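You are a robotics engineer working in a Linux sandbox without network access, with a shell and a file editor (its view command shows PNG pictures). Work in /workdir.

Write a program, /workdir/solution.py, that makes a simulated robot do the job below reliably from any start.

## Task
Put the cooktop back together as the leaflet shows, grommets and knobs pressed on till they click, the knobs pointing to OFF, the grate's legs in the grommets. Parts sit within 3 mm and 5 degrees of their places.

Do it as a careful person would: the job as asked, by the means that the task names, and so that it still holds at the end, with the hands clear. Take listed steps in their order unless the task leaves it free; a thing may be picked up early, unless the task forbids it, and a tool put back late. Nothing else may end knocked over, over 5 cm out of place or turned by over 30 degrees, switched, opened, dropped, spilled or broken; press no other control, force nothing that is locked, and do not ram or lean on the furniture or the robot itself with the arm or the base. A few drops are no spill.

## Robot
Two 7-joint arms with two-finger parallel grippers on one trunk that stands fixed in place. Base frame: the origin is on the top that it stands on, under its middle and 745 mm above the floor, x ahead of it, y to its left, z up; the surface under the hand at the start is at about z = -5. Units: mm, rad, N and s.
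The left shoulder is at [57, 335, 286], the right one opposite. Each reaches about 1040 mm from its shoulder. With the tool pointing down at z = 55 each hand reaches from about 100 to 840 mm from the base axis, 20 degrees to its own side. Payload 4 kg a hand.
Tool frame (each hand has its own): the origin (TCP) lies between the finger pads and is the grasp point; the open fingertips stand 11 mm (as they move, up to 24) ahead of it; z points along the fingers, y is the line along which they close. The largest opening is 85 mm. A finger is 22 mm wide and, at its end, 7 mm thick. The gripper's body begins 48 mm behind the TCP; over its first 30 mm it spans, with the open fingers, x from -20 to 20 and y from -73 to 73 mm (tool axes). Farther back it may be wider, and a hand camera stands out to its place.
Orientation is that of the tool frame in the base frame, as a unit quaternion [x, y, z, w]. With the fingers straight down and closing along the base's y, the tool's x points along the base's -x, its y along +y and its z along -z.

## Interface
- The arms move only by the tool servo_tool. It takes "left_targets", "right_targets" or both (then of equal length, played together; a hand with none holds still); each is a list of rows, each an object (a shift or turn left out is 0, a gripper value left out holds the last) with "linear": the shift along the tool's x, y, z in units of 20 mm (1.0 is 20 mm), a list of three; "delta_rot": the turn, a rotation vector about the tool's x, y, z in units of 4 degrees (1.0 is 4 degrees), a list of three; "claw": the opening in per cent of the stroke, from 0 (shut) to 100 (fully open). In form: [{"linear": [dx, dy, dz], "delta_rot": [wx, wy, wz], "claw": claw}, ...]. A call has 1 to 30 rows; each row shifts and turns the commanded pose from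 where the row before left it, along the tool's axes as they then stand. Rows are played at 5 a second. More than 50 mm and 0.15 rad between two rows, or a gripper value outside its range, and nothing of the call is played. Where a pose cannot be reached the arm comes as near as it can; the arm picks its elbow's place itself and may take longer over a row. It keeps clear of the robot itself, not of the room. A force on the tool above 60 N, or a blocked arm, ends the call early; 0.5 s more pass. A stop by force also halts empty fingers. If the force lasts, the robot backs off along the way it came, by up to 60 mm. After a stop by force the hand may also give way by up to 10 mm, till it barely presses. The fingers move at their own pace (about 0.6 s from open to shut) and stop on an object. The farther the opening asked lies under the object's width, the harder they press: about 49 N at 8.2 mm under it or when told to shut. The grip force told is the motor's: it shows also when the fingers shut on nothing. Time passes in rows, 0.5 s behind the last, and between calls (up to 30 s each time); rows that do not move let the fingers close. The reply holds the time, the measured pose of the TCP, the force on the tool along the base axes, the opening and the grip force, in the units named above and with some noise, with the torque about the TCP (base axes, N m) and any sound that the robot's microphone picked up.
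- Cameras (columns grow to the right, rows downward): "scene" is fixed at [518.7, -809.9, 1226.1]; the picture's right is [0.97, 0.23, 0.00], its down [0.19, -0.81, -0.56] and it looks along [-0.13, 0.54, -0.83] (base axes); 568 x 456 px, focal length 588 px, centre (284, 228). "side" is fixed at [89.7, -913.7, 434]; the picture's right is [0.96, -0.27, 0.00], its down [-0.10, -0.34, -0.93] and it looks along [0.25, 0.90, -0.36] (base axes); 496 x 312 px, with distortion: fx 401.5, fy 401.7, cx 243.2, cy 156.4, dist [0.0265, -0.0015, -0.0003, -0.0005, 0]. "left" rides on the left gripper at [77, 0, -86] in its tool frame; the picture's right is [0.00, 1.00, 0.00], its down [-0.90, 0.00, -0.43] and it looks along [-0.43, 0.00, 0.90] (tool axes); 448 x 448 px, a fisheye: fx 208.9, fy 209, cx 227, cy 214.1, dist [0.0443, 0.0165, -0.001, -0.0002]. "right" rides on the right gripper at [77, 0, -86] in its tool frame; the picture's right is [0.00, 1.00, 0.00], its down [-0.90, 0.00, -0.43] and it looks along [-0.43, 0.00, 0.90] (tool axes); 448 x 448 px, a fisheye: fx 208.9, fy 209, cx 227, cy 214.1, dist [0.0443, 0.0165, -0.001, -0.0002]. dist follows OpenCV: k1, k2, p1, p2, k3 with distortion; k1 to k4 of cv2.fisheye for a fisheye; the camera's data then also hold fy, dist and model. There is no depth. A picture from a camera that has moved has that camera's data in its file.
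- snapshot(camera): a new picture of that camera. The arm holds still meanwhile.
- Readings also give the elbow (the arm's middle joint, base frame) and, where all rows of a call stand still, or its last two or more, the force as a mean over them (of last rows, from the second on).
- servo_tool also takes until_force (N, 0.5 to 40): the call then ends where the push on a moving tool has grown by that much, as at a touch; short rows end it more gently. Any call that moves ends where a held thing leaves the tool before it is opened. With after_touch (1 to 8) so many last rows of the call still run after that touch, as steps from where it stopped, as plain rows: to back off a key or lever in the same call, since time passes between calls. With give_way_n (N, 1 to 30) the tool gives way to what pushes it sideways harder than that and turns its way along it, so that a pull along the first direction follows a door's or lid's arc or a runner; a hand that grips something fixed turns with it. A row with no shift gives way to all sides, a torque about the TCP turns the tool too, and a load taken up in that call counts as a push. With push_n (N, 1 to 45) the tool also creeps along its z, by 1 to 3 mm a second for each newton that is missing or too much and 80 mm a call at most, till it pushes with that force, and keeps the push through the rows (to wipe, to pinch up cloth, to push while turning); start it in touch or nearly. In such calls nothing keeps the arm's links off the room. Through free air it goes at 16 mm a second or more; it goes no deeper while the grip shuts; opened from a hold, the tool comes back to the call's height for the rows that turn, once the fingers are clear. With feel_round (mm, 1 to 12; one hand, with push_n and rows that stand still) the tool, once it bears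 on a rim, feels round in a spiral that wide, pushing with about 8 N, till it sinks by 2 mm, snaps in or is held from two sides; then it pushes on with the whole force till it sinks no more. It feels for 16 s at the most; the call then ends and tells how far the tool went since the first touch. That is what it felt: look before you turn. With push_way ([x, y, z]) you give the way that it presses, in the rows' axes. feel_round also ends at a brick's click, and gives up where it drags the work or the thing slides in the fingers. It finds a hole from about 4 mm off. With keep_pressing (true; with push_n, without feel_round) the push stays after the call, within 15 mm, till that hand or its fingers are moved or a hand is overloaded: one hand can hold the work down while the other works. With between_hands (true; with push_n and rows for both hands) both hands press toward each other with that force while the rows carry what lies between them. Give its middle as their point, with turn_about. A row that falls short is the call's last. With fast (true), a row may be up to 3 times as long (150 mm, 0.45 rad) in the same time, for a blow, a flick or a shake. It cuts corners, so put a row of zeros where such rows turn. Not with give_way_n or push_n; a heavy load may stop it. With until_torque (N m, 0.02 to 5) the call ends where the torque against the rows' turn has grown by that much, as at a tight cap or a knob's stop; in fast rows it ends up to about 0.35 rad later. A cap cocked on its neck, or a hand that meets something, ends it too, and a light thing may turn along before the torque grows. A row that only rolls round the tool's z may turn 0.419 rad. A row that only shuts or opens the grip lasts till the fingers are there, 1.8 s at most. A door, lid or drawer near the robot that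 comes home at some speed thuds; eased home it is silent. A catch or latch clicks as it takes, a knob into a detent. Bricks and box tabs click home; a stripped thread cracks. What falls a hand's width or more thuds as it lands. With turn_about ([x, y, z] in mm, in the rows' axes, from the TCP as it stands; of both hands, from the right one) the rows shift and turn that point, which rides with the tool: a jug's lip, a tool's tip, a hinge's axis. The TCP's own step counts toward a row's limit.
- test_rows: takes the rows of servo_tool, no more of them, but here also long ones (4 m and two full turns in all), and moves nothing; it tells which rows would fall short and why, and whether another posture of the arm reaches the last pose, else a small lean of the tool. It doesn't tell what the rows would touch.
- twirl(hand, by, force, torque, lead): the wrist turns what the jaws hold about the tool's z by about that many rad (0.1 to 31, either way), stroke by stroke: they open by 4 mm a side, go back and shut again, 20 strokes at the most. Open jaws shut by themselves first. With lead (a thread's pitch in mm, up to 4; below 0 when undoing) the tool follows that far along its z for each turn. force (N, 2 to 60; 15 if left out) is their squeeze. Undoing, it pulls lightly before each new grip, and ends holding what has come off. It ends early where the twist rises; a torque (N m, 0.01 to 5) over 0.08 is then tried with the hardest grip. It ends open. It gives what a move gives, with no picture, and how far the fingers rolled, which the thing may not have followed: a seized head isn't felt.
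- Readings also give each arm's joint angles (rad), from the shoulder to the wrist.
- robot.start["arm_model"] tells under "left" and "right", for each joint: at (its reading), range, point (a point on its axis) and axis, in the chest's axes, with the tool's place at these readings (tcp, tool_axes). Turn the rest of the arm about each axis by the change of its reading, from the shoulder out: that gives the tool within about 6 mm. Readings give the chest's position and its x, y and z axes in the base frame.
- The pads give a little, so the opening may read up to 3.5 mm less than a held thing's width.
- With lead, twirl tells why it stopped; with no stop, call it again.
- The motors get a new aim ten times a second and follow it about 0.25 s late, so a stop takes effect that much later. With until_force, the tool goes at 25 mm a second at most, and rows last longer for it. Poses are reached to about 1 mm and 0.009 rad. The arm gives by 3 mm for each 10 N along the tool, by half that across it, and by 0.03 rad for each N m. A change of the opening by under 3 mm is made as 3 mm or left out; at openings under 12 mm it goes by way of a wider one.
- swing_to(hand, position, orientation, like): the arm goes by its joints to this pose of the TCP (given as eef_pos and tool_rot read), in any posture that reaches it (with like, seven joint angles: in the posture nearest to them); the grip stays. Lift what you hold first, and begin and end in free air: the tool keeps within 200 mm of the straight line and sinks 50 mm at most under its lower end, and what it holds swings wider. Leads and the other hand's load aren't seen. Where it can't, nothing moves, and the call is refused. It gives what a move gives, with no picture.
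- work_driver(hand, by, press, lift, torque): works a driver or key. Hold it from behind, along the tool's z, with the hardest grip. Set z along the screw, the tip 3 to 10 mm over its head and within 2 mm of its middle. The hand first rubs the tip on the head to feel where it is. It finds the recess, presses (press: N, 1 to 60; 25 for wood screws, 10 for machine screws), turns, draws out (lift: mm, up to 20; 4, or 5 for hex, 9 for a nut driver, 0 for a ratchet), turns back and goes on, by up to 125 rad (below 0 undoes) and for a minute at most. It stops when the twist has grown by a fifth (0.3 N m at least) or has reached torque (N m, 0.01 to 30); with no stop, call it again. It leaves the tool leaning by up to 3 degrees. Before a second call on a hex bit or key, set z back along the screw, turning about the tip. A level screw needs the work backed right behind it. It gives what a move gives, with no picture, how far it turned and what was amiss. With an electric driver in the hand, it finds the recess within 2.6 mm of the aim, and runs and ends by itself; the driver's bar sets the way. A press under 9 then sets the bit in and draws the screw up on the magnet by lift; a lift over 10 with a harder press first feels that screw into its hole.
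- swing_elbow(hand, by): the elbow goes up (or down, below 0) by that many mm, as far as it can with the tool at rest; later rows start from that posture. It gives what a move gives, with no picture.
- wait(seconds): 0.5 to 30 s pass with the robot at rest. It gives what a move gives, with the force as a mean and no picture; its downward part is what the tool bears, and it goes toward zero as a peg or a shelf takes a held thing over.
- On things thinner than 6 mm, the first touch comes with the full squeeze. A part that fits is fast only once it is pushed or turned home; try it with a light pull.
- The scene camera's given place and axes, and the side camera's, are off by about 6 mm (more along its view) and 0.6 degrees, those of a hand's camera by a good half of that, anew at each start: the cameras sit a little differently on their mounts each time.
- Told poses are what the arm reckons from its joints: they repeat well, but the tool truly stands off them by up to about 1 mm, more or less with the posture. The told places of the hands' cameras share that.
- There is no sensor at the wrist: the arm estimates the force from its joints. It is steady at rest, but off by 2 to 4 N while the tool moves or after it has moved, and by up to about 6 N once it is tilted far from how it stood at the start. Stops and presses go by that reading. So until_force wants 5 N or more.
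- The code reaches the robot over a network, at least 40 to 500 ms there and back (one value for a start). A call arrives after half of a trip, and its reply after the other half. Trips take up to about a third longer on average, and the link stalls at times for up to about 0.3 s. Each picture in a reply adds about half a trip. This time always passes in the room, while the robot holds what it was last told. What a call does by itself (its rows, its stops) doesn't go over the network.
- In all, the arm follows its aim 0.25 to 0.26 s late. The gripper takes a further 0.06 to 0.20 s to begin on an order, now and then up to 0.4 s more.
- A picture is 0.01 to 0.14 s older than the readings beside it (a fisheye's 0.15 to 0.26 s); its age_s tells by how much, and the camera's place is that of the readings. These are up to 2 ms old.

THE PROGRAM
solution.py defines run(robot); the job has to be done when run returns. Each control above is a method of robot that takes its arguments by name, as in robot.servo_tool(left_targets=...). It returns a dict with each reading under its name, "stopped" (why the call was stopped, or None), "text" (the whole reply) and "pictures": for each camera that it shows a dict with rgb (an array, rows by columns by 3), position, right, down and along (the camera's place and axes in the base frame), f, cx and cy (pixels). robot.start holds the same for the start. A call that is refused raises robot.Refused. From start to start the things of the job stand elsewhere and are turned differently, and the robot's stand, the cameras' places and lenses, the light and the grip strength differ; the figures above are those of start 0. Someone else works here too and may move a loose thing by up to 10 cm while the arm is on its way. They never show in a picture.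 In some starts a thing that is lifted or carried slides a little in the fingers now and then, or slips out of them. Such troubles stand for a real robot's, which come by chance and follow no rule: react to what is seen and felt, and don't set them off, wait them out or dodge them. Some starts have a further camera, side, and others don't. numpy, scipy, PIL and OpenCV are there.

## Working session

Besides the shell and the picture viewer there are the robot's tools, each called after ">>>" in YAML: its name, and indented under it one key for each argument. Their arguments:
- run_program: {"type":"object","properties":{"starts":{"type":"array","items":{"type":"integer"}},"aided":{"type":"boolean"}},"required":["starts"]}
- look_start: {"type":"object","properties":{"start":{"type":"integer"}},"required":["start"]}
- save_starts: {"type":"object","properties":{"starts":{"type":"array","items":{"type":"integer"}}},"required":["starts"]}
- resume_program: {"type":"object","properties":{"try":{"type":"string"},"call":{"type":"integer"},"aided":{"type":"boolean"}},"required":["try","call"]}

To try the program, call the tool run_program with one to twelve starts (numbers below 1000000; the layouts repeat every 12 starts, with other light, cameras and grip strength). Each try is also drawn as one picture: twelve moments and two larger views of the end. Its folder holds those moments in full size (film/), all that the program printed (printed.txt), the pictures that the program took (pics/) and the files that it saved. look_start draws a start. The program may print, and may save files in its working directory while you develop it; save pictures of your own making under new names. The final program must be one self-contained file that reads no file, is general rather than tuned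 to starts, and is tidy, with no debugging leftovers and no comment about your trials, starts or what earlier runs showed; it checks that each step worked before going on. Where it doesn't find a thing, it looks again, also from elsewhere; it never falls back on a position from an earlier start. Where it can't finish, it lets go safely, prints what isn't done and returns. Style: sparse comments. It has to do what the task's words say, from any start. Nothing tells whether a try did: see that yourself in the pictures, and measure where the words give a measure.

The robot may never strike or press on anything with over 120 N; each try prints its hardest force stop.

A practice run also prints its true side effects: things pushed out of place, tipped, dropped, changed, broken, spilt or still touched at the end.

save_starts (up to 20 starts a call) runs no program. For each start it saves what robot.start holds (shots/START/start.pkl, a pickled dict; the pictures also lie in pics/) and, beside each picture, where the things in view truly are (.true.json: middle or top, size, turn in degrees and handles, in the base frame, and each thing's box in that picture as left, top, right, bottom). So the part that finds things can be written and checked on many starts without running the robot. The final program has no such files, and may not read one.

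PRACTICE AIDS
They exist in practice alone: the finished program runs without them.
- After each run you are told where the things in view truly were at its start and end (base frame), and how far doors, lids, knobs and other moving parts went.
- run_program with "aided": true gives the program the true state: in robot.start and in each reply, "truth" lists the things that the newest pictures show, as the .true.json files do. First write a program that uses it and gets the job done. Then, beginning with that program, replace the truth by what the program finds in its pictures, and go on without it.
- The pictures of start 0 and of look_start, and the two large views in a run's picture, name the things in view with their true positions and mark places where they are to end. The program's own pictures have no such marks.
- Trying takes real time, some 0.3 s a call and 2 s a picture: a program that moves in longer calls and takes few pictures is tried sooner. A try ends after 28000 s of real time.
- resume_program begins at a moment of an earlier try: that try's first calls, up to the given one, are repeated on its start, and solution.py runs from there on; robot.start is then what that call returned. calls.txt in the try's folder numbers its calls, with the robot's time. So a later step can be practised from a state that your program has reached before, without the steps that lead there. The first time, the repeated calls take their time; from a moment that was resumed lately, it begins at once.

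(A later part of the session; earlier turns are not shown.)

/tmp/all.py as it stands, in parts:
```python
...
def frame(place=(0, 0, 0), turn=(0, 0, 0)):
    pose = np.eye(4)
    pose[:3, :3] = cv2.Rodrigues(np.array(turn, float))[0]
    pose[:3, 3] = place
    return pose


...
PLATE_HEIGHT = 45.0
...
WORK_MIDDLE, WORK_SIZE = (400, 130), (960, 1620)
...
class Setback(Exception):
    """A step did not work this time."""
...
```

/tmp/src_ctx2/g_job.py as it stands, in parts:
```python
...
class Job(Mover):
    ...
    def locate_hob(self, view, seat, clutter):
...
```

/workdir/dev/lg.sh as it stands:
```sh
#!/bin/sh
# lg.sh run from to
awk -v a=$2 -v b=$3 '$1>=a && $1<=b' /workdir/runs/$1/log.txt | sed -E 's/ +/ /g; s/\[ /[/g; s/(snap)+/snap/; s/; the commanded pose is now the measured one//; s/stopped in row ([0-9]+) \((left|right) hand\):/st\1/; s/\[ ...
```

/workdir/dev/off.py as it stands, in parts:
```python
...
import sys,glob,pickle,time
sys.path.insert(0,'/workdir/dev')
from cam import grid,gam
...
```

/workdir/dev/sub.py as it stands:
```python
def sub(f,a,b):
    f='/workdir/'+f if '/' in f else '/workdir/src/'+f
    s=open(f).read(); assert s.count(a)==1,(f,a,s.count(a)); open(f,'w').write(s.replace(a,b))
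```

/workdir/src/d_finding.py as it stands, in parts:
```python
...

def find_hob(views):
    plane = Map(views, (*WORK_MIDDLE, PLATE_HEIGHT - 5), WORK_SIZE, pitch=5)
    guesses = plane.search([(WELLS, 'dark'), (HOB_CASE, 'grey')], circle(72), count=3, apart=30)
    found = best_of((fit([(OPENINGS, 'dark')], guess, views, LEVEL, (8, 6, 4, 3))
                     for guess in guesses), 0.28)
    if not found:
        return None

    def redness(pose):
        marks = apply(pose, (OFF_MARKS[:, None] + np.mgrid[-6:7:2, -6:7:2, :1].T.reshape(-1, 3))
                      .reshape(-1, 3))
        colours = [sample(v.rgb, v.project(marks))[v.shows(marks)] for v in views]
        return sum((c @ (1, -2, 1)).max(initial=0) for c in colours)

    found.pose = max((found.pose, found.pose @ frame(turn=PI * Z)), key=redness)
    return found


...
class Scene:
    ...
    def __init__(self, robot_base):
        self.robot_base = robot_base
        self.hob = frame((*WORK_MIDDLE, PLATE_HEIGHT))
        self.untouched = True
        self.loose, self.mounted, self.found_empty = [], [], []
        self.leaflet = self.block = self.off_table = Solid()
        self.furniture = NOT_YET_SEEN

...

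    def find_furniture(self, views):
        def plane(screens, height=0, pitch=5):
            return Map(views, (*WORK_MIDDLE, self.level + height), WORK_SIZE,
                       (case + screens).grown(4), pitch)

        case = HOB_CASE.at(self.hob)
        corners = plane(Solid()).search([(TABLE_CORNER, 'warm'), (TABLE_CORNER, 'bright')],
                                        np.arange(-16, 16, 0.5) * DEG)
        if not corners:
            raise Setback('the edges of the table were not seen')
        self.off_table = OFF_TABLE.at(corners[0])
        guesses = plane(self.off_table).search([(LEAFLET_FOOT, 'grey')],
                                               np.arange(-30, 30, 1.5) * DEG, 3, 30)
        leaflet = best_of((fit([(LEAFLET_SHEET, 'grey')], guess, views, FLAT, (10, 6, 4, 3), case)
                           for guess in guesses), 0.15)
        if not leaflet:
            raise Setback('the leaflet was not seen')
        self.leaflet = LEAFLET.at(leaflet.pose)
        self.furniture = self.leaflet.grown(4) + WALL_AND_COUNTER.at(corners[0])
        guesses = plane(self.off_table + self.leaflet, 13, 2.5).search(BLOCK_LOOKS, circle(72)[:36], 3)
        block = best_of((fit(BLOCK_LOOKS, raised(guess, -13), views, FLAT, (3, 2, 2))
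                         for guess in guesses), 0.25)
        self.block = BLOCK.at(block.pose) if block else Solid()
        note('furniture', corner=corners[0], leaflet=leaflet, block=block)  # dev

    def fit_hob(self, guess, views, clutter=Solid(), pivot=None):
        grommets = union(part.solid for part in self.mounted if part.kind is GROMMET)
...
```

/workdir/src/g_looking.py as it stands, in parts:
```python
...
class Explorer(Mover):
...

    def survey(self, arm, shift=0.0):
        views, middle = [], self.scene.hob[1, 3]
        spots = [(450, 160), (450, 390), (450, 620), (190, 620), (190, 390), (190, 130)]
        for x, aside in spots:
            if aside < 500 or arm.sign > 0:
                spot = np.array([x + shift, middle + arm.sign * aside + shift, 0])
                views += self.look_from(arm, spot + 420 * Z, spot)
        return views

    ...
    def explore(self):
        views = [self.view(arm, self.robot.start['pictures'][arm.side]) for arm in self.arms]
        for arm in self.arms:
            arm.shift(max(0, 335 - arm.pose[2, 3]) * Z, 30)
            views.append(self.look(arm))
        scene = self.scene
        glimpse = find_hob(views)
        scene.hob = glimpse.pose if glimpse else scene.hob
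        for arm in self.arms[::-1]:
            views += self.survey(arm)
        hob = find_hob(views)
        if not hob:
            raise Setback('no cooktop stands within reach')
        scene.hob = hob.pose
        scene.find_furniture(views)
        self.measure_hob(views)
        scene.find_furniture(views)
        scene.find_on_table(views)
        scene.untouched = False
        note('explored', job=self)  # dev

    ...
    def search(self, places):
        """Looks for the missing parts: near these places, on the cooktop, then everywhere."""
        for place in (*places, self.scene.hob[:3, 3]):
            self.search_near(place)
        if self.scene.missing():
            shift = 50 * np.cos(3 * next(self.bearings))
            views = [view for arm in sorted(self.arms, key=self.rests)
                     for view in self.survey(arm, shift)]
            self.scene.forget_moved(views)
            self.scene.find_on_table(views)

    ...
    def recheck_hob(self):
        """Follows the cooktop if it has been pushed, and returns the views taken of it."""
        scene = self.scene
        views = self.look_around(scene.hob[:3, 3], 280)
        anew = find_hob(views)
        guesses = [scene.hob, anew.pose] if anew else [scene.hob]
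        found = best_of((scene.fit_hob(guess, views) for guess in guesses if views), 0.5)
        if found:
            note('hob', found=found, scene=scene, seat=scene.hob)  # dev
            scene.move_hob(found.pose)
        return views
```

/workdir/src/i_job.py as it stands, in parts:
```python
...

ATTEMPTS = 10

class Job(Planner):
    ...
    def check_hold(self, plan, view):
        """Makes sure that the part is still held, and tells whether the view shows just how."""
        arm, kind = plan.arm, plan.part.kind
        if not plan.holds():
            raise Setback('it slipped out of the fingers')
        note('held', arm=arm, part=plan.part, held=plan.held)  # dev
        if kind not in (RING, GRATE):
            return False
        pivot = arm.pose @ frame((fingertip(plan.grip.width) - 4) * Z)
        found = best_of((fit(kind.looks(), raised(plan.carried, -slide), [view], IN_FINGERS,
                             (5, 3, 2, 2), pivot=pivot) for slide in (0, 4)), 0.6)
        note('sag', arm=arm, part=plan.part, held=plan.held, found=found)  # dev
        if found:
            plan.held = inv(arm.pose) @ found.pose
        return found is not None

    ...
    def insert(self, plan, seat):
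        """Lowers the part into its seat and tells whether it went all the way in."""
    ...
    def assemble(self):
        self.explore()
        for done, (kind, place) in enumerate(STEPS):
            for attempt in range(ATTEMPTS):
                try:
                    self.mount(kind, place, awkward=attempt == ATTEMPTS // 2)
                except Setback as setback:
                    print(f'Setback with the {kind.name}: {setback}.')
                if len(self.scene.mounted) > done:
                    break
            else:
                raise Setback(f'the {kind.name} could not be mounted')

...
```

```bash
cd /workdir && cat > /tmp/e2.py <<'EOF'
import sys; sys.path.insert(0,'/workdir/dev')
from sub import sub
sub('g_looking.py','''    def survey(self, arm, shift=0.0):
        views, middle = [], self.scene.hob[1, 3]
        spots = [(450, 160), (450, 390), (450, 620), (190, 620), (190, 390), (190, 130)]
        for x, aside in spots:
            if aside < 500 or arm.sign > 0:
''','''    def survey(self, middle):
        """Views of the whole table, from other places each time."""
        views, shift = [], 50 * np.sin(3 * next(self.bearings))
        spots = [(450, 160), (450, 390), (450, 620), (190, 620), (190, 390), (190, 130)]
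        for arm, (x, aside) in itertools.product(sorted(self.arms[::-1], key=self.rests), spots):
            if aside < 500 or arm.sign > 0:
''')
sub('g_looking.py','''        scene = self.scene
        glimpse = find_hob(views)
        scene.hob = glimpse.pose if glimpse else scene.hob
        for arm in self.arms[::-1]:
            views += self.survey(arm)
        hob = find_hob(views)
        if not hob:
            raise Setback('no cooktop stands within reach')
        scene.hob = hob.pose
        scene.find_furniture(views)
''','''        scene = self.scene
        for _ in range(2):
            views += self.survey(scene.hob[1, 3] if scene.find_hob(views) else WORK_MIDDLE[1])
            if scene.find_hob(views) and scene.find_furniture(views):
                break
        else:
            raise Setback('the cooktop and its leaflet were not found within reach')
''')
sub('g_looking.py','''            shift = 50 * np.cos(3 * next(self.bearings))
            views = [view for arm in sorted(self.arms, key=self.rests)
                     for view in self.survey(arm, shift)]
''','''            views = self.survey(self.scene.hob[1, 3])
''')
sub('g_looking.py','anew = find_hob(views)','anew = locate_hob(views)')
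sub('d_finding.py','def find_hob(views):','def locate_hob(views):')
sub('d_finding.py','''        self.hob = frame((*WORK_MIDDLE, PLATE_HEIGHT))
''','''        self.hob = frame(PLATE_HEIGHT * Z)
''')
sub('d_finding.py','''    def find_furniture(self, views):
''','''    def find_hob(self, views):
        found = locate_hob(views)
        if found:
            self.hob = found.pose
        return found is not None

    def find_furniture(self, views):
''')
sub('d_finding.py',"            raise Setback('the edges of the table were not seen')\n","            return False\n")
sub('d_finding.py',"            raise Setback('the leaflet was not seen')\n","            return False\n")
sub('d_finding.py',"block=block)  # dev\n","block=block)  # dev\n        return True\n")
sub('i_job.py','ATTEMPTS = 10','ATTEMPTS = 15')
sub('i_job.py','awkward=attempt == ATTEMPTS // 2','awkward=attempt in (5, 10)')
EOF
python /tmp/e2.py; sed -i 's/\bfind_hob(/locate_hob(/g' dev/*.py; ./build.sh; cat dev/faults.py
```

```text
1735 solution.py
_P=lambda kind: 0.0 if _S.get('faults',[]).count(kind)>=1+(kind is GROMMET) else 0.3
_FAULTS=['swing','swing','late']
```

>>> run_program:
  starts: [54,55,56,57,58,59,60,61,62,63,64,65]
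  aided: true

```text
start 54: the program ran to its end; ended at 950 s after 525 calls; force stops 0; side effects: none; picture: runs/023_start54/film.png
truly, at the start (base frame, mm): cooktop middle [250.0, 18.0, 20.0], turned -3.0 degrees; drip ring middle [300.0, -356.0, 1.0], turned -84.0 degrees; large burner crown middle [134.0, -210.0, 4.0], turned 76.0 degrees; large burner cap middle [297.0, -197.0, -2.0], turned -108.0 degrees; drip ring middle [458.0, -373.0, 1.0], turned 47.0 degrees; small burner crown middle [488.0, -185.0, 4.0], turned 42.0 degrees; small burner cap middle [607.0, -212.0, -2.0], turned -111.0 degrees; pan grate middle [446.0, 546.0, 13.0], turned -5.0 degrees; gas knob middle [213.0, 355.0, 4.0], turned 149.0 degrees; gas knob middle [290.0, 240.0, 4.0], turned -127.0 degrees; grate grommet middle [237.0, 217.0, 0.0], turned -35.0 degrees; grate grommet middle [445.0, 207.0, 0.0], turned -63.0 degrees; grate grommet middle [634.0, 370.0, 0.0], turned -105.0 degrees; grate grommet middle [376.0, 250.0, 0.0], turned -147.0 degrees; grommet block middle [453.0, 314.0, -3.0], turned -91.0 degrees; leaflet middle [621.0, 72.0, 124.0], turned -91.0 degrees
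truly, at the end (base frame, mm): cooktop middle [250.0, 17.0, 20.0], turned -4.0 degrees; drip ring middle [167.0, 47.0, 37.0], turned -58.0 degrees; large burner crown middle [166.0, 47.0, 48.0], turned 87.0 degrees; large burner cap middle [166.0, 48.0, 62.0], turned -112.0 degrees; drip ring middle [336.0, 37.0, 37.0], turned 102.0 degrees; small burner crown middle [337.0, 37.0, 48.0], turned 38.0 degrees; small burner cap middle [337.0, 37.0, 62.0], turned -69.0 degrees; pan grate middle [252.0, 42.0, 61.0], turned -4.0 degrees; gas knob middle [329.0, -76.0, 50.0], turned -3.0 degrees; gas knob middle [160.0, -65.0, 50.0], turned -4.0 degrees; grate grommet middle [411.0, 105.0, 38.0], turned -55.0 degrees; grate grommet middle [101.0, 124.0, 38.0], turned -100.0 degrees; grate grommet middle [402.0, -40.0, 38.0], turned -134.0 degrees; grate grommet middle [92.0, -20.0, 38.0], turned 45.0 degrees
ALL SEATED
1 setbacks; The cooktop is assembled. cpu 56 real 1017

start 55: the program ran to its end; ended at 738 s after 454 calls; force stops 0; side effects: none; picture: runs/023_start55/film.png
truly, at the start (base frame, mm): cooktop middle [343.0, 169.0, 25.0], turned -96.0 degrees; drip ring middle [207.0, -182.0, 6.0], turned 36.0 degrees; large burner crown middle [300.0, -64.0, 9.0], turned 92.0 degrees; large burner cap middle [39.0, 130.0, 3.0], turned -119.0 degrees; drip ring middle [364.0, -239.0, 6.0], turned -17.0 degrees; small burner crown middle [395.0, -80.0, 9.0], turned 149.0 degrees; small burner cap middle [514.0, -148.0, 3.0], turned 153.0 degrees; pan grate middle [575.0, 552.0, 18.0], turned 177.0 degrees; gas knob middle [163.0, 113.0, 9.0], turned 96.0 degrees; gas knob middle [194.0, 358.0, 9.0], turned 24.0 degrees; grate grommet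 middle [259.0, 521.0, 5.0], turned 17.0 degrees; grate grommet middle [251.0, 601.0, 5.0], turned -135.0 degrees; grate grommet middle [508.0, 433.0, 5.0], turned 83.0 degrees; grate grommet middle [494.0, 215.0, 5.0], turned 22.0 degrees; leaflet middle [625.0, 124.0, 128.0], turned -100.0 degrees; grommet block middle [473.0, 394.0, 2.0], turned -96.0 degrees
truly, at the end (base frame, mm): cooktop middle [343.0, 169.0, 25.0], turned -96.0 degrees; drip ring middle [378.0, 250.0, 42.0], turned 103.0 degrees; large burner crown middle [377.0, 251.0, 53.0], turned 146.0 degrees; large burner cap middle [377.0, 250.0, 67.0], turned -126.0 degrees; drip ring middle [359.0, 80.0, 42.0], turned 7.0 degrees; small burner crown middle [359.0, 81.0, 53.0], turned 158.0 degrees; small burner cap middle [358.0, 81.0, 67.0], turned 147.0 degrees; pan grate middle [368.0, 166.0, 65.0], turned 84.0 degrees; gas knob middle [265.0, 263.0, 55.0], turned -97.0 degrees; gas knob middle [246.0, 94.0, 55.0], turned -96.0 degrees; grate grommet middle [423.0, 4.0, 43.0], turned -60.0 degrees; grate grommet middle [313.0, 328.0, 43.0], turned 169.0 degrees; grate grommet middle [457.0, 312.0, 43.0], turned 76.0 degrees; grate grommet middle [279.0, 20.0, 43.0], turned -92.0 degrees
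ALL SEATED
0 setbacks; The cooktop is assembled. cpu 52 real 866

start 56: the program ran to its end; ended at 2069 s after 884 calls; force stops 1, the hardest at 88 N; side effects: none; picture: runs/023_start56/film.png
truly, at the start (base frame, mm): cooktop middle [337.0, -38.0, 24.0], turned -79.0 degrees; drip ring middle [220.0, -395.0, 5.0], turned 28.0 degrees; large burner crown middle [358.0, -383.0, 8.0], turned 6.0 degrees; large burner cap middle [157.0, -158.0, 2.0], turned 133.0 degrees; drip ring middle [516.0, -442.0, 5.0], turned 10.0 degrees; small burner crown middle [422.0, -296.0, 8.0], turned 14.0 degrees; small burner cap middle [507.0, -278.0, 2.0], turned -36.0 degrees; pan grate middle [397.0, 437.0, 17.0], turned -174.0 degrees; gas knob middle [126.0, -66.0, 8.0], turned 170.0 degrees; gas knob middle [185.0, 206.0, 8.0], turned -116.0 degrees; grate grommet middle [262.0, 233.0, 4.0], turned -85.0 degrees; grate grommet middle [148.0, 289.0, 4.0], turned -97.0 degrees; grate grommet middle [457.0, 255.0, 10.0], turned -100.0 degrees; grate grommet middle [427.0, 194.0, 4.0], turned 96.0 degrees; grommet block middle [435.0, 259.0, 1.0], turned -100.0 degrees; leaflet middle [588.0, 7.0, 127.0], turned -84.0 degrees
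truly, at the end (base frame, mm): cooktop middle [338.0, -36.0, 24.0], turned -78.0 degrees; drip ring middle [220.0, -395.0, 5.0], turned 28.0 degrees; large burner crown middle [358.0, -383.0, 8.0], turned 6.0 degrees; large burner cap middle [157.0, -158.0, 2.0], turned 133.0 degrees; drip ring middle [516.0, -442.0, 5.0], turned 10.0 degrees; small burner crown middle [422.0, -296.0, 8.0], turned 14.0 degrees; small burner cap middle [507.0, -278.0, 2.0], turned -36.0 degrees; pan grate middle [397.0, 437.0, 17.0], turned -174.0 degrees; gas knob middle [126.0, -66.0, 8.0], turned 170.0 degrees; gas knob middle [185.0, 206.0, 8.0], turned -116.0 degrees; grate grommet middle [228.0, 128.0, 3.0], turned 34.0 degrees; grate grommet middle [464.0, -168.0, 42.0], turned -54.0 degrees; grate grommet middle [260.0, 107.0, 42.0], turned -71.0 degrees; grate grommet middle [402.0, 136.0, 42.0], turned 90.0 degrees
[('grommet', [402.0, 136.0, 42.0], 0), ('grommet', [464.0, -168.0, 42.0], 0)]
19 setbacks; Stopped: the grommet could not be mounted. Not mounted: grommet, drip  cpu 574 real 2127

start 57: the program ran to its end; ended at 864 s after 505 calls; force stops 0; side effects: none; picture: runs/023_start57/film.png
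truly, at the start (base frame, mm): cooktop middle [255.0, 124.0, 23.0], turned -179.0 degrees; drip ring middle [223.0, -313.0, 4.0], turned 159.0 degrees; large burner crown middle [132.0, -175.0, 7.0], turned -12.0 degrees; large burner cap middle [392.0, -87.0, 1.0], turned 38.0 degrees; drip ring middle [509.0, -225.0, 4.0], turned -40.0 degrees; small burner crown middle [276.0, -80.0, 7.0], turned -180.0 degrees; small burner cap middle [330.0, -176.0, 1.0], turned -112.0 degrees; pan grate middle [237.0, 560.0, 16.0], turned 170.0 degrees; gas knob middle [349.0, 281.0, 7.0], turned 162.0 degrees; gas knob middle [228.0, 294.0, 7.0], turned -39.0 degrees; grate grommet middle [438.0, 327.0, 3.0], turned 172.0 degrees; grate grommet middle [471.0, 210.0, 3.0], turned -95.0 degrees; grate grommet middle [486.0, 288.0, 3.0], turned -86.0 degrees; grate grommet middle [407.0, 289.0, 3.0], turned 73.0 degrees; grommet block middle [450.0, 364.0, 0.0], turned -91.0 degrees; leaflet middle [621.0, 125.0, 126.0], turned -91.0 degrees
truly, at the end (base frame, mm): cooktop middle [255.0, 124.0, 23.0], turned -179.0 degrees; drip ring middle [170.0, 99.0, 40.0], turned -126.0 degrees; large burner crown middle [340.0, 100.0, 51.0], turned 19.0 degrees; large burner cap middle [340.0, 100.0, 65.0], turned 53.0 degrees; drip ring middle [341.0, 100.0, 40.0], turned 5.0 degrees; small burner crown middle [170.0, 98.0, 51.0], turned -179.0 degrees; small burner cap middle [170.0, 98.0, 65.0], turned -107.0 degrees; pan grate middle [255.0, 99.0, 63.0], turned -179.0 degrees; gas knob middle [339.0, 213.0, 53.0], turned -179.0 degrees; gas knob middle [169.0, 211.0, 53.0], turned -179.0 degrees; grate grommet middle [101.0, 25.0, 41.0], turned 81.0 degrees; grate grommet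 middle [409.0, 174.0, 41.0], turned -60.0 degrees; grate grommet middle [99.0, 170.0, 41.0], turned 110.0 degrees; grate grommet middle [411.0, 29.0, 41.0], turned 54.0 degrees
ALL SEATED
1 setbacks; The cooktop is assembled. cpu 54 real 934

start 58: the program ran to its end; ended at 1019 s after 627 calls; force stops 0; side effects: none; picture: runs/023_start58/film.png
truly, at the start (base frame, mm): cooktop middle [325.0, 117.0, 22.0], turned -87.0 degrees; drip ring middle [218.0, -311.0, 3.0], turned -140.0 degrees; large burner crown middle [110.0, -56.0, 6.0], turned 10.0 degrees; large burner cap middle [401.0, -105.0, 0.0], turned -85.0 degrees; drip ring middle [493.0, -331.0, 3.0], turned 53.0 degrees; small burner crown middle [562.0, -152.0, 6.0], turned 52.0 degrees; small burner cap middle [367.0, -224.0, 0.0], turned -152.0 degrees; pan grate middle [317.0, 591.0, 15.0], turned 82.0 degrees; gas knob middle [602.0, 394.0, 6.0], turned -58.0 degrees; gas knob middle [144.0, 115.0, 6.0], turned 18.0 degrees; grate grommet middle [269.0, 386.0, 2.0], turned 53.0 degrees; grate grommet middle [476.0, 199.0, 2.0], turned 143.0 degrees; grate grommet middle [274.0, 335.0, 2.0], turned -68.0 degrees; grate grommet middle [527.0, 418.0, 2.0], turned 142.0 degrees; grommet block middle [420.0, 360.0, -1.0], turned -87.0 degrees; leaflet middle [610.0, 123.0, 125.0], turned -86.0 degrees
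truly, at the end (base frame, mm): cooktop middle [325.0, 117.0, 22.0], turned -88.0 degrees; drip ring middle [354.0, 32.0, 39.0], turned -63.0 degrees; large burner crown middle [347.0, 203.0, 50.0], turned 27.0 degrees; large burner cap middle [347.0, 204.0, 64.0], turned -23.0 degrees; drip ring middle [346.0, 203.0, 39.0], turned 115.0 degrees; small burner crown middle [354.0, 33.0, 50.0], turned 130.0 degrees; small burner cap middle [354.0, 33.0, 64.0], turned -119.0 degrees; pan grate middle [351.0, 118.0, 62.0], turned -88.0 degrees; gas knob middle [241.0, 29.0, 52.0], turned -88.0 degrees; gas knob middle [234.0, 198.0, 52.0], turned -87.0 degrees; grate grommet middle [271.0, 270.0, 40.0], turned 36.0 degrees; grate grommet middle [429.0, -33.0, 40.0], turned 147.0 degrees; grate grommet middle [284.0, -40.0, 40.0], turned -140.0 degrees; grate grommet middle [416.0, 276.0, 40.0], turned 127.0 degrees
ALL SEATED
2 setbacks; The cooktop is assembled. cpu 69 real 1123

start 59: the program ran to its end; ended at 737 s after 485 calls; force stops 0; side effects: none; picture: runs/023_start59/film.png
truly, at the start (base frame, mm): cooktop middle [352.0, 74.0, 23.0], turned -87.0 degrees; drip ring middle [225.0, -341.0, 4.0], turned -88.0 degrees; large burner crown middle [113.0, -209.0, 7.0], turned 8.0 degrees; large burner cap middle [175.0, -74.0, 1.0], turned -160.0 degrees; drip ring middle [393.0, -268.0, 4.0], turned -130.0 degrees; small burner crown middle [536.0, -213.0, 7.0], turned -171.0 degrees; small burner cap middle [600.0, -241.0, 1.0], turned 89.0 degrees; pan grate middle [445.0, 524.0, 17.0], turned -70.0 degrees; gas knob middle [125.0, 101.0, 8.0], turned -10.0 degrees; gas knob middle [130.0, 40.0, 8.0], turned -51.0 degrees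; grate grommet middle [60.0, 200.0, 3.0], turned -118.0 degrees; grate grommet middle [241.0, 290.0, 3.0], turned -180.0 degrees; grate grommet middle [222.0, 363.0, 3.0], turned -22.0 degrees; grate grommet middle [614.0, 351.0, 3.0], turned 119.0 degrees; grommet block middle [430.0, 302.0, 1.0], turned -86.0 degrees; leaflet middle [596.0, 59.0, 127.0], turned -86.0 degrees
truly, at the end (base frame, mm): cooktop middle [352.0, 74.0, 23.0], turned -87.0 degrees; drip ring middle [382.0, -10.0, 40.0], turned -12.0 degrees; large burner crown middle [372.0, 160.0, 51.0], turned 56.0 degrees; large burner cap middle [372.0, 160.0, 65.0], turned -142.0 degrees; drip ring middle [372.0, 160.0, 40.0], turned -52.0 degrees; small burner crown middle [382.0, -10.0, 51.0], turned 163.0 degrees; small burner cap middle [382.0, -10.0, 65.0], turned -148.0 degrees; pan grate middle [376.0, 75.0, 64.0], turned -87.0 degrees; gas knob middle [269.0, -16.0, 54.0], turned -87.0 degrees; gas knob middle [259.0, 154.0, 54.0], turned -87.0 degrees; grate grommet middle [313.0, -84.0, 41.0], turned -55.0 degrees; grate grommet middle [458.0, -76.0, 41.0], turned -122.0 degrees; grate grommet middle [296.0, 226.0, 41.0], turned -78.0 degrees; grate grommet middle [441.0, 234.0, 41.0], turned 115.0 degrees
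ALL SEATED
0 setbacks; The cooktop is assembled. cpu 47 real 807

start 60: the program ran to its end; ended at 754 s after 485 calls; force stops 0; side effects: none; picture: runs/023_start60/film.png
truly, at the start (base frame, mm): cooktop middle [307.0, 27.0, 28.0], turned -86.0 degrees; drip ring middle [237.0, -352.0, 9.0], turned 156.0 degrees; large burner crown middle [67.0, -76.0, 12.0], turned -172.0 degrees; large burner cap middle [381.0, -230.0, 6.0], turned -146.0 degrees; drip ring middle [406.0, -376.0, 9.0], turned -52.0 degrees; small burner crown middle [122.0, -221.0, 12.0], turned -73.0 degrees; small burner cap middle [624.0, -294.0, 6.0], turned 116.0 degrees; pan grate middle [379.0, 490.0, 21.0], turned -78.0 degrees; gas knob middle [223.0, 297.0, 12.0], turned 19.0 degrees; gas knob middle [133.0, 247.0, 12.0], turned 17.0 degrees; grate grommet middle [139.0, 135.0, 8.0], turned 159.0 degrees; grate grommet middle [136.0, 347.0, 8.0], turned 87.0 degrees; grate grommet middle [443.0, 232.0, 8.0], turned -64.0 degrees; grate grommet middle [541.0, 250.0, 8.0], turned 63.0 degrees; grommet block middle [397.0, 271.0, 5.0], turned -86.0 degrees; leaflet middle [609.0, -22.0, 131.0], turned -87.0 degrees
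truly, at the end (base frame, mm): cooktop middle [307.0, 27.0, 28.0], turned -86.0 degrees; drip ring middle [328.0, 113.0, 45.0], turned -124.0 degrees; large burner crown middle [327.0, 114.0, 56.0], turned -63.0 degrees; large burner cap middle [328.0, 114.0, 70.0], turned -127.0 degrees; drip ring middle [337.0, -56.0, 45.0], turned -6.0 degrees; small burner crown middle [338.0, -56.0, 56.0], turned -69.0 degrees; small burner cap middle [338.0, -56.0, 70.0], turned 179.0 degrees; pan grate middle [332.0, 29.0, 68.0], turned -87.0 degrees; gas knob middle [225.0, -63.0, 58.0], turned -87.0 degrees; gas knob middle [214.0, 107.0, 58.0], turned -87.0 degrees; grate grommet middle [250.0, 179.0, 46.0], turned -165.0 degrees; grate grommet middle [269.0, -130.0, 46.0], turned -91.0 degrees; grate grommet middle [414.0, -121.0, 46.0], turned -93.0 degrees; grate grommet middle [395.0, 188.0, 46.0], turned 51.0 degrees
ALL SEATED
3 setbacks; The cooktop is assembled. cpu 62 real 893

start 61: the program ran to its end; ended at 828 s after 499 calls; force stops 0; side effects: none; picture: runs/023_start61/film.png
truly, at the start (base frame, mm): cooktop middle [344.0, 13.0, 27.0], turned -86.0 degrees; drip ring middle [260.0, -372.0, 8.0], turned 165.0 degrees; large burner crown middle [170.0, -81.0, 11.0], turned -66.0 degrees; large burner cap middle [302.0, -224.0, 5.0], turned 3.0 degrees; drip ring middle [429.0, -269.0, 8.0], turned -113.0 degrees; small burner crown middle [528.0, -451.0, 11.0], turned -167.0 degrees; small burner cap middle [575.0, -300.0, 5.0], turned -123.0 degrees; pan grate middle [391.0, 499.0, 21.0], turned -89.0 degrees; gas knob middle [133.0, 83.0, 12.0], turned 151.0 degrees; gas knob middle [486.0, 124.0, 12.0], turned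 93.0 degrees; grate grommet middle [153.0, 321.0, 7.0], turned 6.0 degrees; grate grommet middle [190.0, 98.0, 7.0], turned -41.0 degrees; grate grommet middle [457.0, 228.0, 7.0], turned 25.0 degrees; grate grommet middle [553.0, 331.0, 7.0], turned 113.0 degrees; leaflet middle [622.0, 31.0, 131.0], turned -86.0 degrees; grommet block middle [434.0, 257.0, 5.0], turned -86.0 degrees
truly, at the end (base frame, mm): cooktop middle [343.0, 13.0, 27.0], turned -87.0 degrees; drip ring middle [373.0, -71.0, 44.0], turned 167.0 degrees; large burner crown middle [363.0, 100.0, 55.0], turned -107.0 degrees; large burner cap middle [364.0, 100.0, 69.0], turned 36.0 degrees; drip ring middle [364.0, 99.0, 44.0], turned -50.0 degrees; small burner crown middle [373.0, -70.0, 55.0], turned -104.0 degrees; small burner cap middle [373.0, -70.0, 69.0], turned -90.0 degrees; pan grate middle [368.0, 15.0, 68.0], turned -87.0 degrees; gas knob middle [251.0, 93.0, 58.0], turned -86.0 degrees; gas knob middle [261.0, -77.0, 58.0], turned -87.0 degrees; grate grommet middle [305.0, -144.0, 45.0], turned 56.0 degrees; grate grommet middle [450.0, -136.0, 45.0], turned -2.0 degrees; grate grommet middle [287.0, 165.0, 45.0], turned -19.0 degrees
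ALL SEATED
0 setbacks; The cooktop is assembled. cpu 78 real 1016

start 62: the program ran to its end; ended at 782 s after 451 calls; force stops 0; side effects: none; picture: runs/023_start62/film.png
truly, at the start (base frame, mm): cooktop middle [284.0, 86.0, 26.0], turned -178.0 degrees; drip ring middle [300.0, -299.0, 7.0], turned 106.0 degrees; large burner crown middle [136.0, -162.0, 10.0], turned -76.0 degrees; large burner cap middle [221.0, -117.0, 4.0], turned -101.0 degrees; drip ring middle [472.0, -330.0, 7.0], turned 143.0 degrees; small burner crown middle [455.0, -102.0, 10.0], turned -113.0 degrees; small burner cap middle [496.0, -186.0, 4.0], turned -44.0 degrees; pan grate middle [245.0, 528.0, 20.0], turned -17.0 degrees; gas knob middle [214.0, 339.0, 11.0], turned 106.0 degrees; gas knob middle [264.0, 250.0, 11.0], turned -14.0 degrees; grate grommet middle [141.0, 249.0, 6.0], turned -81.0 degrees; grate grommet middle [389.0, 295.0, 6.0], turned 8.0 degrees; grate grommet middle [505.0, 456.0, 6.0], turned 88.0 degrees; grate grommet middle [507.0, 411.0, 6.0], turned 69.0 degrees; grommet block middle [420.0, 355.0, 4.0], turned -89.0 degrees; leaflet middle [610.0, 117.0, 130.0], turned -89.0 degrees
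truly, at the end (base frame, mm): cooktop middle [284.0, 86.0, 26.0], turned -178.0 degrees; drip ring middle [200.0, 58.0, 43.0], turned -178.0 degrees; large burner crown middle [370.0, 64.0, 54.0], turned -148.0 degrees; large burner cap middle [371.0, 64.0, 68.0], turned -99.0 degrees; drip ring middle [370.0, 63.0, 43.0], turned -158.0 degrees; small burner crown middle [201.0, 59.0, 54.0], turned -69.0 degrees; small burner cap middle [201.0, 60.0, 68.0], turned 2.0 degrees; pan grate middle [285.0, 62.0, 67.0], turned -178.0 degrees; gas knob middle [197.0, 172.0, 57.0], turned -178.0 degrees; gas knob middle [367.0, 177.0, 57.0], turned -178.0 degrees; grate grommet middle [128.0, 129.0, 44.0], turned -18.0 degrees; grate grommet middle [442.0, -6.0, 44.0], turned -36.0 degrees; grate grommet middle [438.0, 139.0, 44.0], turned 44.0 degrees; grate grommet middle [133.0, -16.0, 44.0], turned -50.0 degrees
ALL SEATED
0 setbacks; The cooktop is assembled. cpu 60 real 929

start 63: the program ran to its end; ended at 787 s after 484 calls; force stops 0; side effects: none; picture: runs/023_start63/film.png
truly, at the start (base frame, mm): cooktop middle [346.0, 219.0, 20.0], turned -96.0 degrees; drip ring middle [163.0, -184.0, 1.0], turned 121.0 degrees; large burner crown middle [152.0, 76.0, 4.0], turned -16.0 degrees; large burner cap middle [456.0, -79.0, -2.0], turned -36.0 degrees; drip ring middle [501.0, -226.0, 1.0], turned 138.0 degrees; small burner crown middle [618.0, -38.0, 4.0], turned 31.0 degrees; small burner cap middle [354.0, -39.0, -2.0], turned -10.0 degrees; pan grate middle [253.0, 633.0, 14.0], turned 167.0 degrees; gas knob middle [172.0, 197.0, 5.0], turned -5.0 degrees; gas knob middle [486.0, 544.0, 5.0], turned -168.0 degrees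; grate grommet middle [163.0, 441.0, 0.0], turned 34.0 degrees; grate grommet middle [145.0, 398.0, 0.0], turned 24.0 degrees; grate grommet middle [603.0, 552.0, 0.0], turned 87.0 degrees; grate grommet middle [545.0, 533.0, 0.0], turned -175.0 degrees; grommet block middle [429.0, 465.0, -2.0], turned -89.0 degrees; leaflet middle [614.0, 223.0, 124.0], turned -91.0 degrees
truly, at the end (base frame, mm): cooktop middle [346.0, 219.0, 20.0], turned -96.0 degrees; drip ring middle [380.0, 299.0, 37.0], turned -172.0 degrees; large burner crown middle [381.0, 300.0, 48.0], turned 22.0 degrees; large burner cap middle [381.0, 300.0, 62.0], turned 3.0 degrees; drip ring middle [361.0, 131.0, 37.0], turned 100.0 degrees; small burner crown middle [362.0, 131.0, 48.0], turned 160.0 degrees; small burner cap middle [362.0, 131.0, 62.0], turned 14.0 degrees; pan grate middle [371.0, 216.0, 61.0], turned 84.0 degrees; gas knob middle [250.0, 144.0, 51.0], turned -96.0 degrees; gas knob middle [268.0, 313.0, 51.0], turned -96.0 degrees; grate grommet middle [282.0, 70.0, 38.0], turned 109.0 degrees; grate grommet middle [316.0, 378.0, 38.0], turned -38.0 degrees; grate grommet middle [427.0, 54.0, 38.0], turned 17.0 degrees; grate grommet middle [460.0, 362.0, 38.0], turned 161.0 degrees
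ALL SEATED
1 setbacks; The cooktop is assembled. cpu 66 real 917

start 64: the program ran to its end; ended at 836 s after 504 calls; force stops 0; side effects: none; picture: runs/023_start64/film.png
truly, at the start (base frame, mm): cooktop middle [344.0, 133.0, 25.0], turned -100.0 degrees; drip ring middle [137.0, -165.0, 6.0], turned -92.0 degrees; large burner crown middle [257.0, -231.0, 9.0], turned 122.0 degrees; large burner cap middle [114.0, 45.0, 3.0], turned 35.0 degrees; drip ring middle [477.0, -300.0, 6.0], turned 42.0 degrees; small burner crown middle [572.0, -161.0, 9.0], turned 165.0 degrees; small burner cap middle [280.0, -105.0, 3.0], turned 54.0 degrees; pan grate middle [537.0, 625.0, 18.0], turned -148.0 degrees; gas knob middle [134.0, 183.0, 9.0], turned -37.0 degrees; gas knob middle [266.0, 428.0, 9.0], turned 127.0 degrees; grate grommet middle [499.0, 355.0, 5.0], turned 58.0 degrees; grate grommet middle [312.0, 541.0, 5.0], turned -41.0 degrees; grate grommet middle [607.0, 417.0, 5.0], turned -142.0 degrees; grate grommet middle [395.0, 352.0, 5.0], turned 97.0 degrees; leaflet middle [640.0, 139.0, 129.0], turned -95.0 degrees; grommet block middle [470.0, 400.0, 2.0], turned -95.0 degrees
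truly, at the end (base frame, mm): cooktop middle [344.0, 133.0, 25.0], turned -100.0 degrees; drip ring middle [384.0, 212.0, 42.0], turned -28.0 degrees; large burner crown middle [384.0, 213.0, 53.0], turned 172.0 degrees; large burner cap middle [383.0, 213.0, 67.0], turned -34.0 degrees; drip ring middle [353.0, 44.0, 42.0], turned -15.0 degrees; small burner crown middle [353.0, 45.0, 53.0], turned -75.0 degrees; small burner cap middle [354.0, 46.0, 67.0], turned 59.0 degrees; pan grate middle [369.0, 129.0, 66.0], turned -100.0 degrees; gas knob middle [272.0, 233.0, 55.0], turned -100.0 degrees; gas knob middle [242.0, 65.0, 55.0], turned -100.0 degrees; grate grommet middle [412.0, -37.0, 43.0], turned 12.0 degrees; grate grommet middle [269.0, -11.0, 43.0], turned -143.0 degrees; grate grommet middle [325.0, 294.0, 43.0], turned -168.0 degrees; grate grommet middle [468.0, 268.0, 43.0], turned 70.0 degrees
ALL SEATED
1 setbacks; The cooktop is assembled. cpu 93 real 941

start 65: the program ran to its end; ended at 985 s after 622 calls; force stops 0; side effects: none; picture: runs/023_start65/film.png
truly, at the start (base frame, mm): cooktop middle [311.0, 10.0, 20.0], turned -94.0 degrees; drip ring middle [203.0, -406.0, 1.0], turned -105.0 degrees; large burner crown middle [106.0, -122.0, 4.0], turned 72.0 degrees; large burner cap middle [184.0, -280.0, -2.0], turned 114.0 degrees; drip ring middle [397.0, -292.0, 1.0], turned 95.0 degrees; small burner crown middle [390.0, -414.0, 4.0], turned 92.0 degrees; small burner cap middle [528.0, -304.0, -2.0], turned -1.0 degrees; pan grate middle [385.0, 476.0, 14.0], turned -35.0 degrees; gas knob middle [86.0, 25.0, 5.0], turned 35.0 degrees; gas knob middle [166.0, 210.0, 5.0], turned -95.0 degrees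; grate grommet middle [474.0, 226.0, 0.0], turned 180.0 degrees; grate grommet middle [99.0, 174.0, 0.0], turned 22.0 degrees; grate grommet middle [285.0, 281.0, 0.0], turned 21.0 degrees; grate grommet middle [470.0, 93.0, 0.0], turned -95.0 degrees; leaflet middle [598.0, -44.0, 124.0], turned -92.0 degrees; grommet block middle [335.0, 258.0, -2.0], turned -70.0 degrees
truly, at the end (base frame, mm): cooktop middle [311.0, 10.0, 20.0], turned -94.0 degrees; drip ring middle [330.0, -77.0, 37.0], turned -93.0 degrees; large burner crown middle [341.0, 93.0, 48.0], turned 113.0 degrees; large burner cap middle [341.0, 93.0, 62.0], turned 110.0 degrees; drip ring middle [341.0, 92.0, 37.0], turned 75.0 degrees; small burner crown middle [330.0, -76.0, 48.0], turned 148.0 degrees; small burner cap middle [330.0, -76.0, 62.0], turned 55.0 degrees; pan grate middle [336.0, 8.0, 61.0], turned -94.0 degrees; gas knob middle [217.0, -69.0, 51.0], turned -94.0 degrees; gas knob middle [228.0, 100.0, 51.0], turned -94.0 degrees; grate grommet middle [418.0, 158.0, 39.0], turned 169.0 degrees; grate grommet middle [398.0, -151.0, 39.0], turned 32.0 degrees; grate grommet middle [273.0, 168.0, 39.0], turned -31.0 degrees; grate grommet middle [253.0, -142.0, 39.0], turned 148.0 degrees
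ALL SEATED
1 setbacks; The cooktop is assembled. cpu 66 real 1056
```

```bash
cd /workdir && dev/lg.sh 023_start56 60 520 165 | grep -vE "confirm|gripped" | awk '!/candidate/ || /TAKEN/' | awk '!(/candidate/ && !/grommet/)' | head -90
```

```text
 74 150 touched w 0.0 g 34.3 F[0.4 0.4 0.4] st19 h 0.0
 75 152 furniture [790. -590.] (array([492.9, -3.4]), '0.52') (array([434.6, 259.4]), '0.74')
 75 152 candidate grommet [147.7 289.2 3.8] tilt 0 0.95 TAKEN
 75 152 candidate grommet [426.5 194.2 3.8] tilt 0 0.95 TAKEN
 75 152 candidate grommet [261.6 233.5 3.8] tilt 0 0.93 TAKEN
 75 152 candidate grommet [457. 256.8 10.4] tilt 29 0.84 TAKEN
 75 152 explored [3.8 -2.8 -7.1 -1.9 0.2 0.4 -0.2 -0.1] [0.2 -1.1 0.9 0.2 3.4 1.9 -0.1 -0.4] [336.8 -37.8 -5.2] []
 75 152 ===== grommet [426.5 194.2 3.8] left yaw -75 lean -0 -> yaw -79 lean -0 open 34 cost 0.5
 90 206 held w 13.5 g 12.0 F[-1.5 1.2 -0.6] true[-0.1 -0.3 0.6] tilt 0/0
 93 209 held w 13.5 g 11.6 F[0.6 1.4 0.5] true[0.2 -0.5 0.6] tilt 0/0
 93 209 hob 0.98/0.27 [0.17, -0.12, 0.03] 0.12
 96 215 touch w 17.6 g 42.5 F[-0.2 0.1 0.3] st13 h 1.8 true[0. 0.1 0.6] tilt 0/0
 102 228 pressed w 0.0 g 32.9 F[-5.3 3.3 25. ] snap h 1.2 true[0.4 -0.1 0.2] tilt 0/0
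 106 233 mounted fit 0.97/1.00 [0.3 -0.2 -0. ] [-0. -0. 0.9] true[0.4 -0.1 0.2] tilt 0/0
 106 233 ===== grommet [261.6 233.5 3.8] left yaw -60 lean 15 -> yaw -154 lean 15 open 34 cost 1.1
 126 264 candidate grommet [240.1 135.2 4.2] tilt 93 0.82 TAKEN
 126 264 recover w 34.0 g 0.1 F[-1. 0.1 -0.7] snap place=[312.7 101.8 164.7]
 127 270 !! Setback with the grommet: a grommet was no longer in its place.
 127 270 ===== grommet [147.7 289.2 3.8] right yaw 180 lean -15 -> yaw -124 lean -15 open 34 cost 1.9
 146 305 held w 13.2 g 10.6 F[3.8 -0.7 0.8] true[0.7 0.5 1. ] tilt 1/0
 150 314 held w 13.2 g 10.3 F[2.8 -1.5 -0.6] true[0.8 0. 0.7] tilt 1/0
 150 314 hob 0.95/0.43 [-0.15, 0.35, -0.12] 0.06
 157 325 touch w 16.7 g 30.0 F[1.5 -2.1 2. ] stopped in row 12 (right hand) h 2.1 true[0.6 0.6 0.6] tilt 1/0
 163 339 pressed w 0.0 g 32.8 F[-2.3 -4.3 24.4] h 1.2 true[0.7 0.1 1.2] tilt 0/0
 164 342 pressed w 0.0 g 32.4 F[-9.9 -7.9 44.1] snap h 1.2 true[0.7 0.1 0.2] tilt 0/0
 168 347 mounted fit 0.85/1.00 [-0.5 -0.1 -0. ] [-0. 0. 1.5] true[0.7 0.1 0.2] tilt 0/0
 168 347 ===== grommet [457. 256.8 10.4] right yaw -93 lean 14 -> yaw -109 lean -15 open 34 cost 3.1
 183 373 held w 17.6 g 36.9 F[2.8 -0.8 1.8] snap true[-0.5 -0.1 0.7] tilt 0/29
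 187 379 held w 17.6 g 36.6 F[2. -0.6 1.9] true[-0.1 -0.2 0.7] tilt 29/0
 187 379 hob 0.88/0.61 [-0.12, -0.26, 0.0] -0.04
 192 387 touch w 17.6 g 36.5 F[2.1 -0.4 2. ] st9 h 6.5 true[-0.4 -0.3 0.4] tilt 31/0
 193 398 felt w 16.7 g 34.5 F[0.6 -2. 1.2] st6 h 4.4 true[-1.5 0.1 -0.4] tilt 38/1
 199 409 >> servo_tool None st12 the force on the tool passed its limit at 88 N (the readings are from after the stop)
 200 412 pressed w 0.0 g 32.5 F[-1.1 -7.3 24.9] h 6.4 true[-32.3 21.8 -38.8] tilt 90/0
 201 415 pressed w 0.0 g 33.0 F[-4.2 -13.2 44.4] h 6.4 true[-32.3 21.8 -38.8] tilt 90/0
 202 416 !! Setback with the grommet: it did not click.
 202 416 ===== grommet [260.3 105.2 41.8] right yaw -109 lean -0 -> yaw -109 lean -0 open 34 cost 0.6
 218 439 candidate grommet [234.7 156.6 4. ] tilt 95 0.90 TAKEN
 218 439 recover w 34.0 g 0.1 F[0.6 -2.9 2.3] place=[359.2 17.3 164.5]
 219 443 !! Setback with the grommet: a grommet was no longer in its place.
 219 443 ===== grommet [240.1 135.2 4.2] right yaw -83 lean -15 -> yaw -129 lean 31 open 34 cost 6.7
 235 470 recover w 34.0 g 0.0 F[0.5 -1.8 1.8] place=[347.5 81. 147.9]
 236 473 !! Setback with the grommet: it did not lie as expected.
 236 473 ===== grommet [234.7 156.6 4. ] right yaw -29 lean -15 -> yaw -62 lean 24 open 25 cost 2.8
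 250 504 held w 13.5 g 11.4 F[0.9 -1.5 -0.2] true[0.4 0.7 0.2] tilt 94/95
 253 514 down w 13.5 g 12.0 F[0. -1.5 5.6] true[-0.1 -0.2 1. ] tilt 55/56
 271 545 candidate grommet [257.1 258.3 3.4] tilt 53 0.91 TAKEN
 271 545 ===== grommet [257.1 258.3 3.4] right yaw -44 lean -8 -> yaw -4 lean 45 open 34 cost 3.6
 286 575 >> servo_tool None st4 the held thing left the tool
 290 580 held w 13.5 g 10.5 F[2.3 -2.6 0.9] true[-0.3 0.6 -0.4] tilt 55/53
 295 589 held w 13.5 g 10.0 F[0. -1.7 2.6] true[-0.3 -0.2 -0.3] tilt 3/0
 295 589 hob 0.00/0.00 [-0.0, -0.0, 0.0] -0.00
 298 595 touch w 16.7 g 28.2 F[1.6 -1. 2.5] st9 h 5.5 true[-0.2 -0.4 0.1] tilt 1/0
 299 613 felt w 16.7 g 29.1 F[2.1 -3.5 10.8] h 2.8 true[-0.7 0.1 0. ] tilt 1/1
 306 629 pressed w 0.0 g 33.0 F[-1.2 -7. 25.2] snap h 1.3 true[-0.3 -0.2 0.2] tilt 0/0
 310 634 mounted fit 0.95/1.00 [0.2 -0.1 -0. ] [0. -0. 0.9] true[-0.3 -0.2 0.2] tilt 0/0
 322 658 candidate grommet [227.8 126.7 2.4] tilt 88 0.80 TAKEN
 322 658 !! Setback with the grommet: the hands cannot get at it.
 334 687 candidate grommet [386.2 -130.7 39.6] tilt 56 0.71 TAKEN
 334 687 !! Setback with the grommet: the hands cannot get at it.
 334 687 ===== grommet [386.2 -130.7 39.6] right yaw -45 lean 7 -> yaw -19 lean 60 open 34 cost 8.2
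 347 730 >> servo_tool None st3 the held thing left the tool
 350 733 recover w 10.8 g 0.2 F[0.7 -1. 2.3] snap place=[380.5 -132.5 124.5]
 422 910 !! Setback with the grommet: it slipped out of the fingers.
 468 1012 !! Setback with the grommet: none was found.
 514 1113 !! Setback with the grommet: none was found.
```

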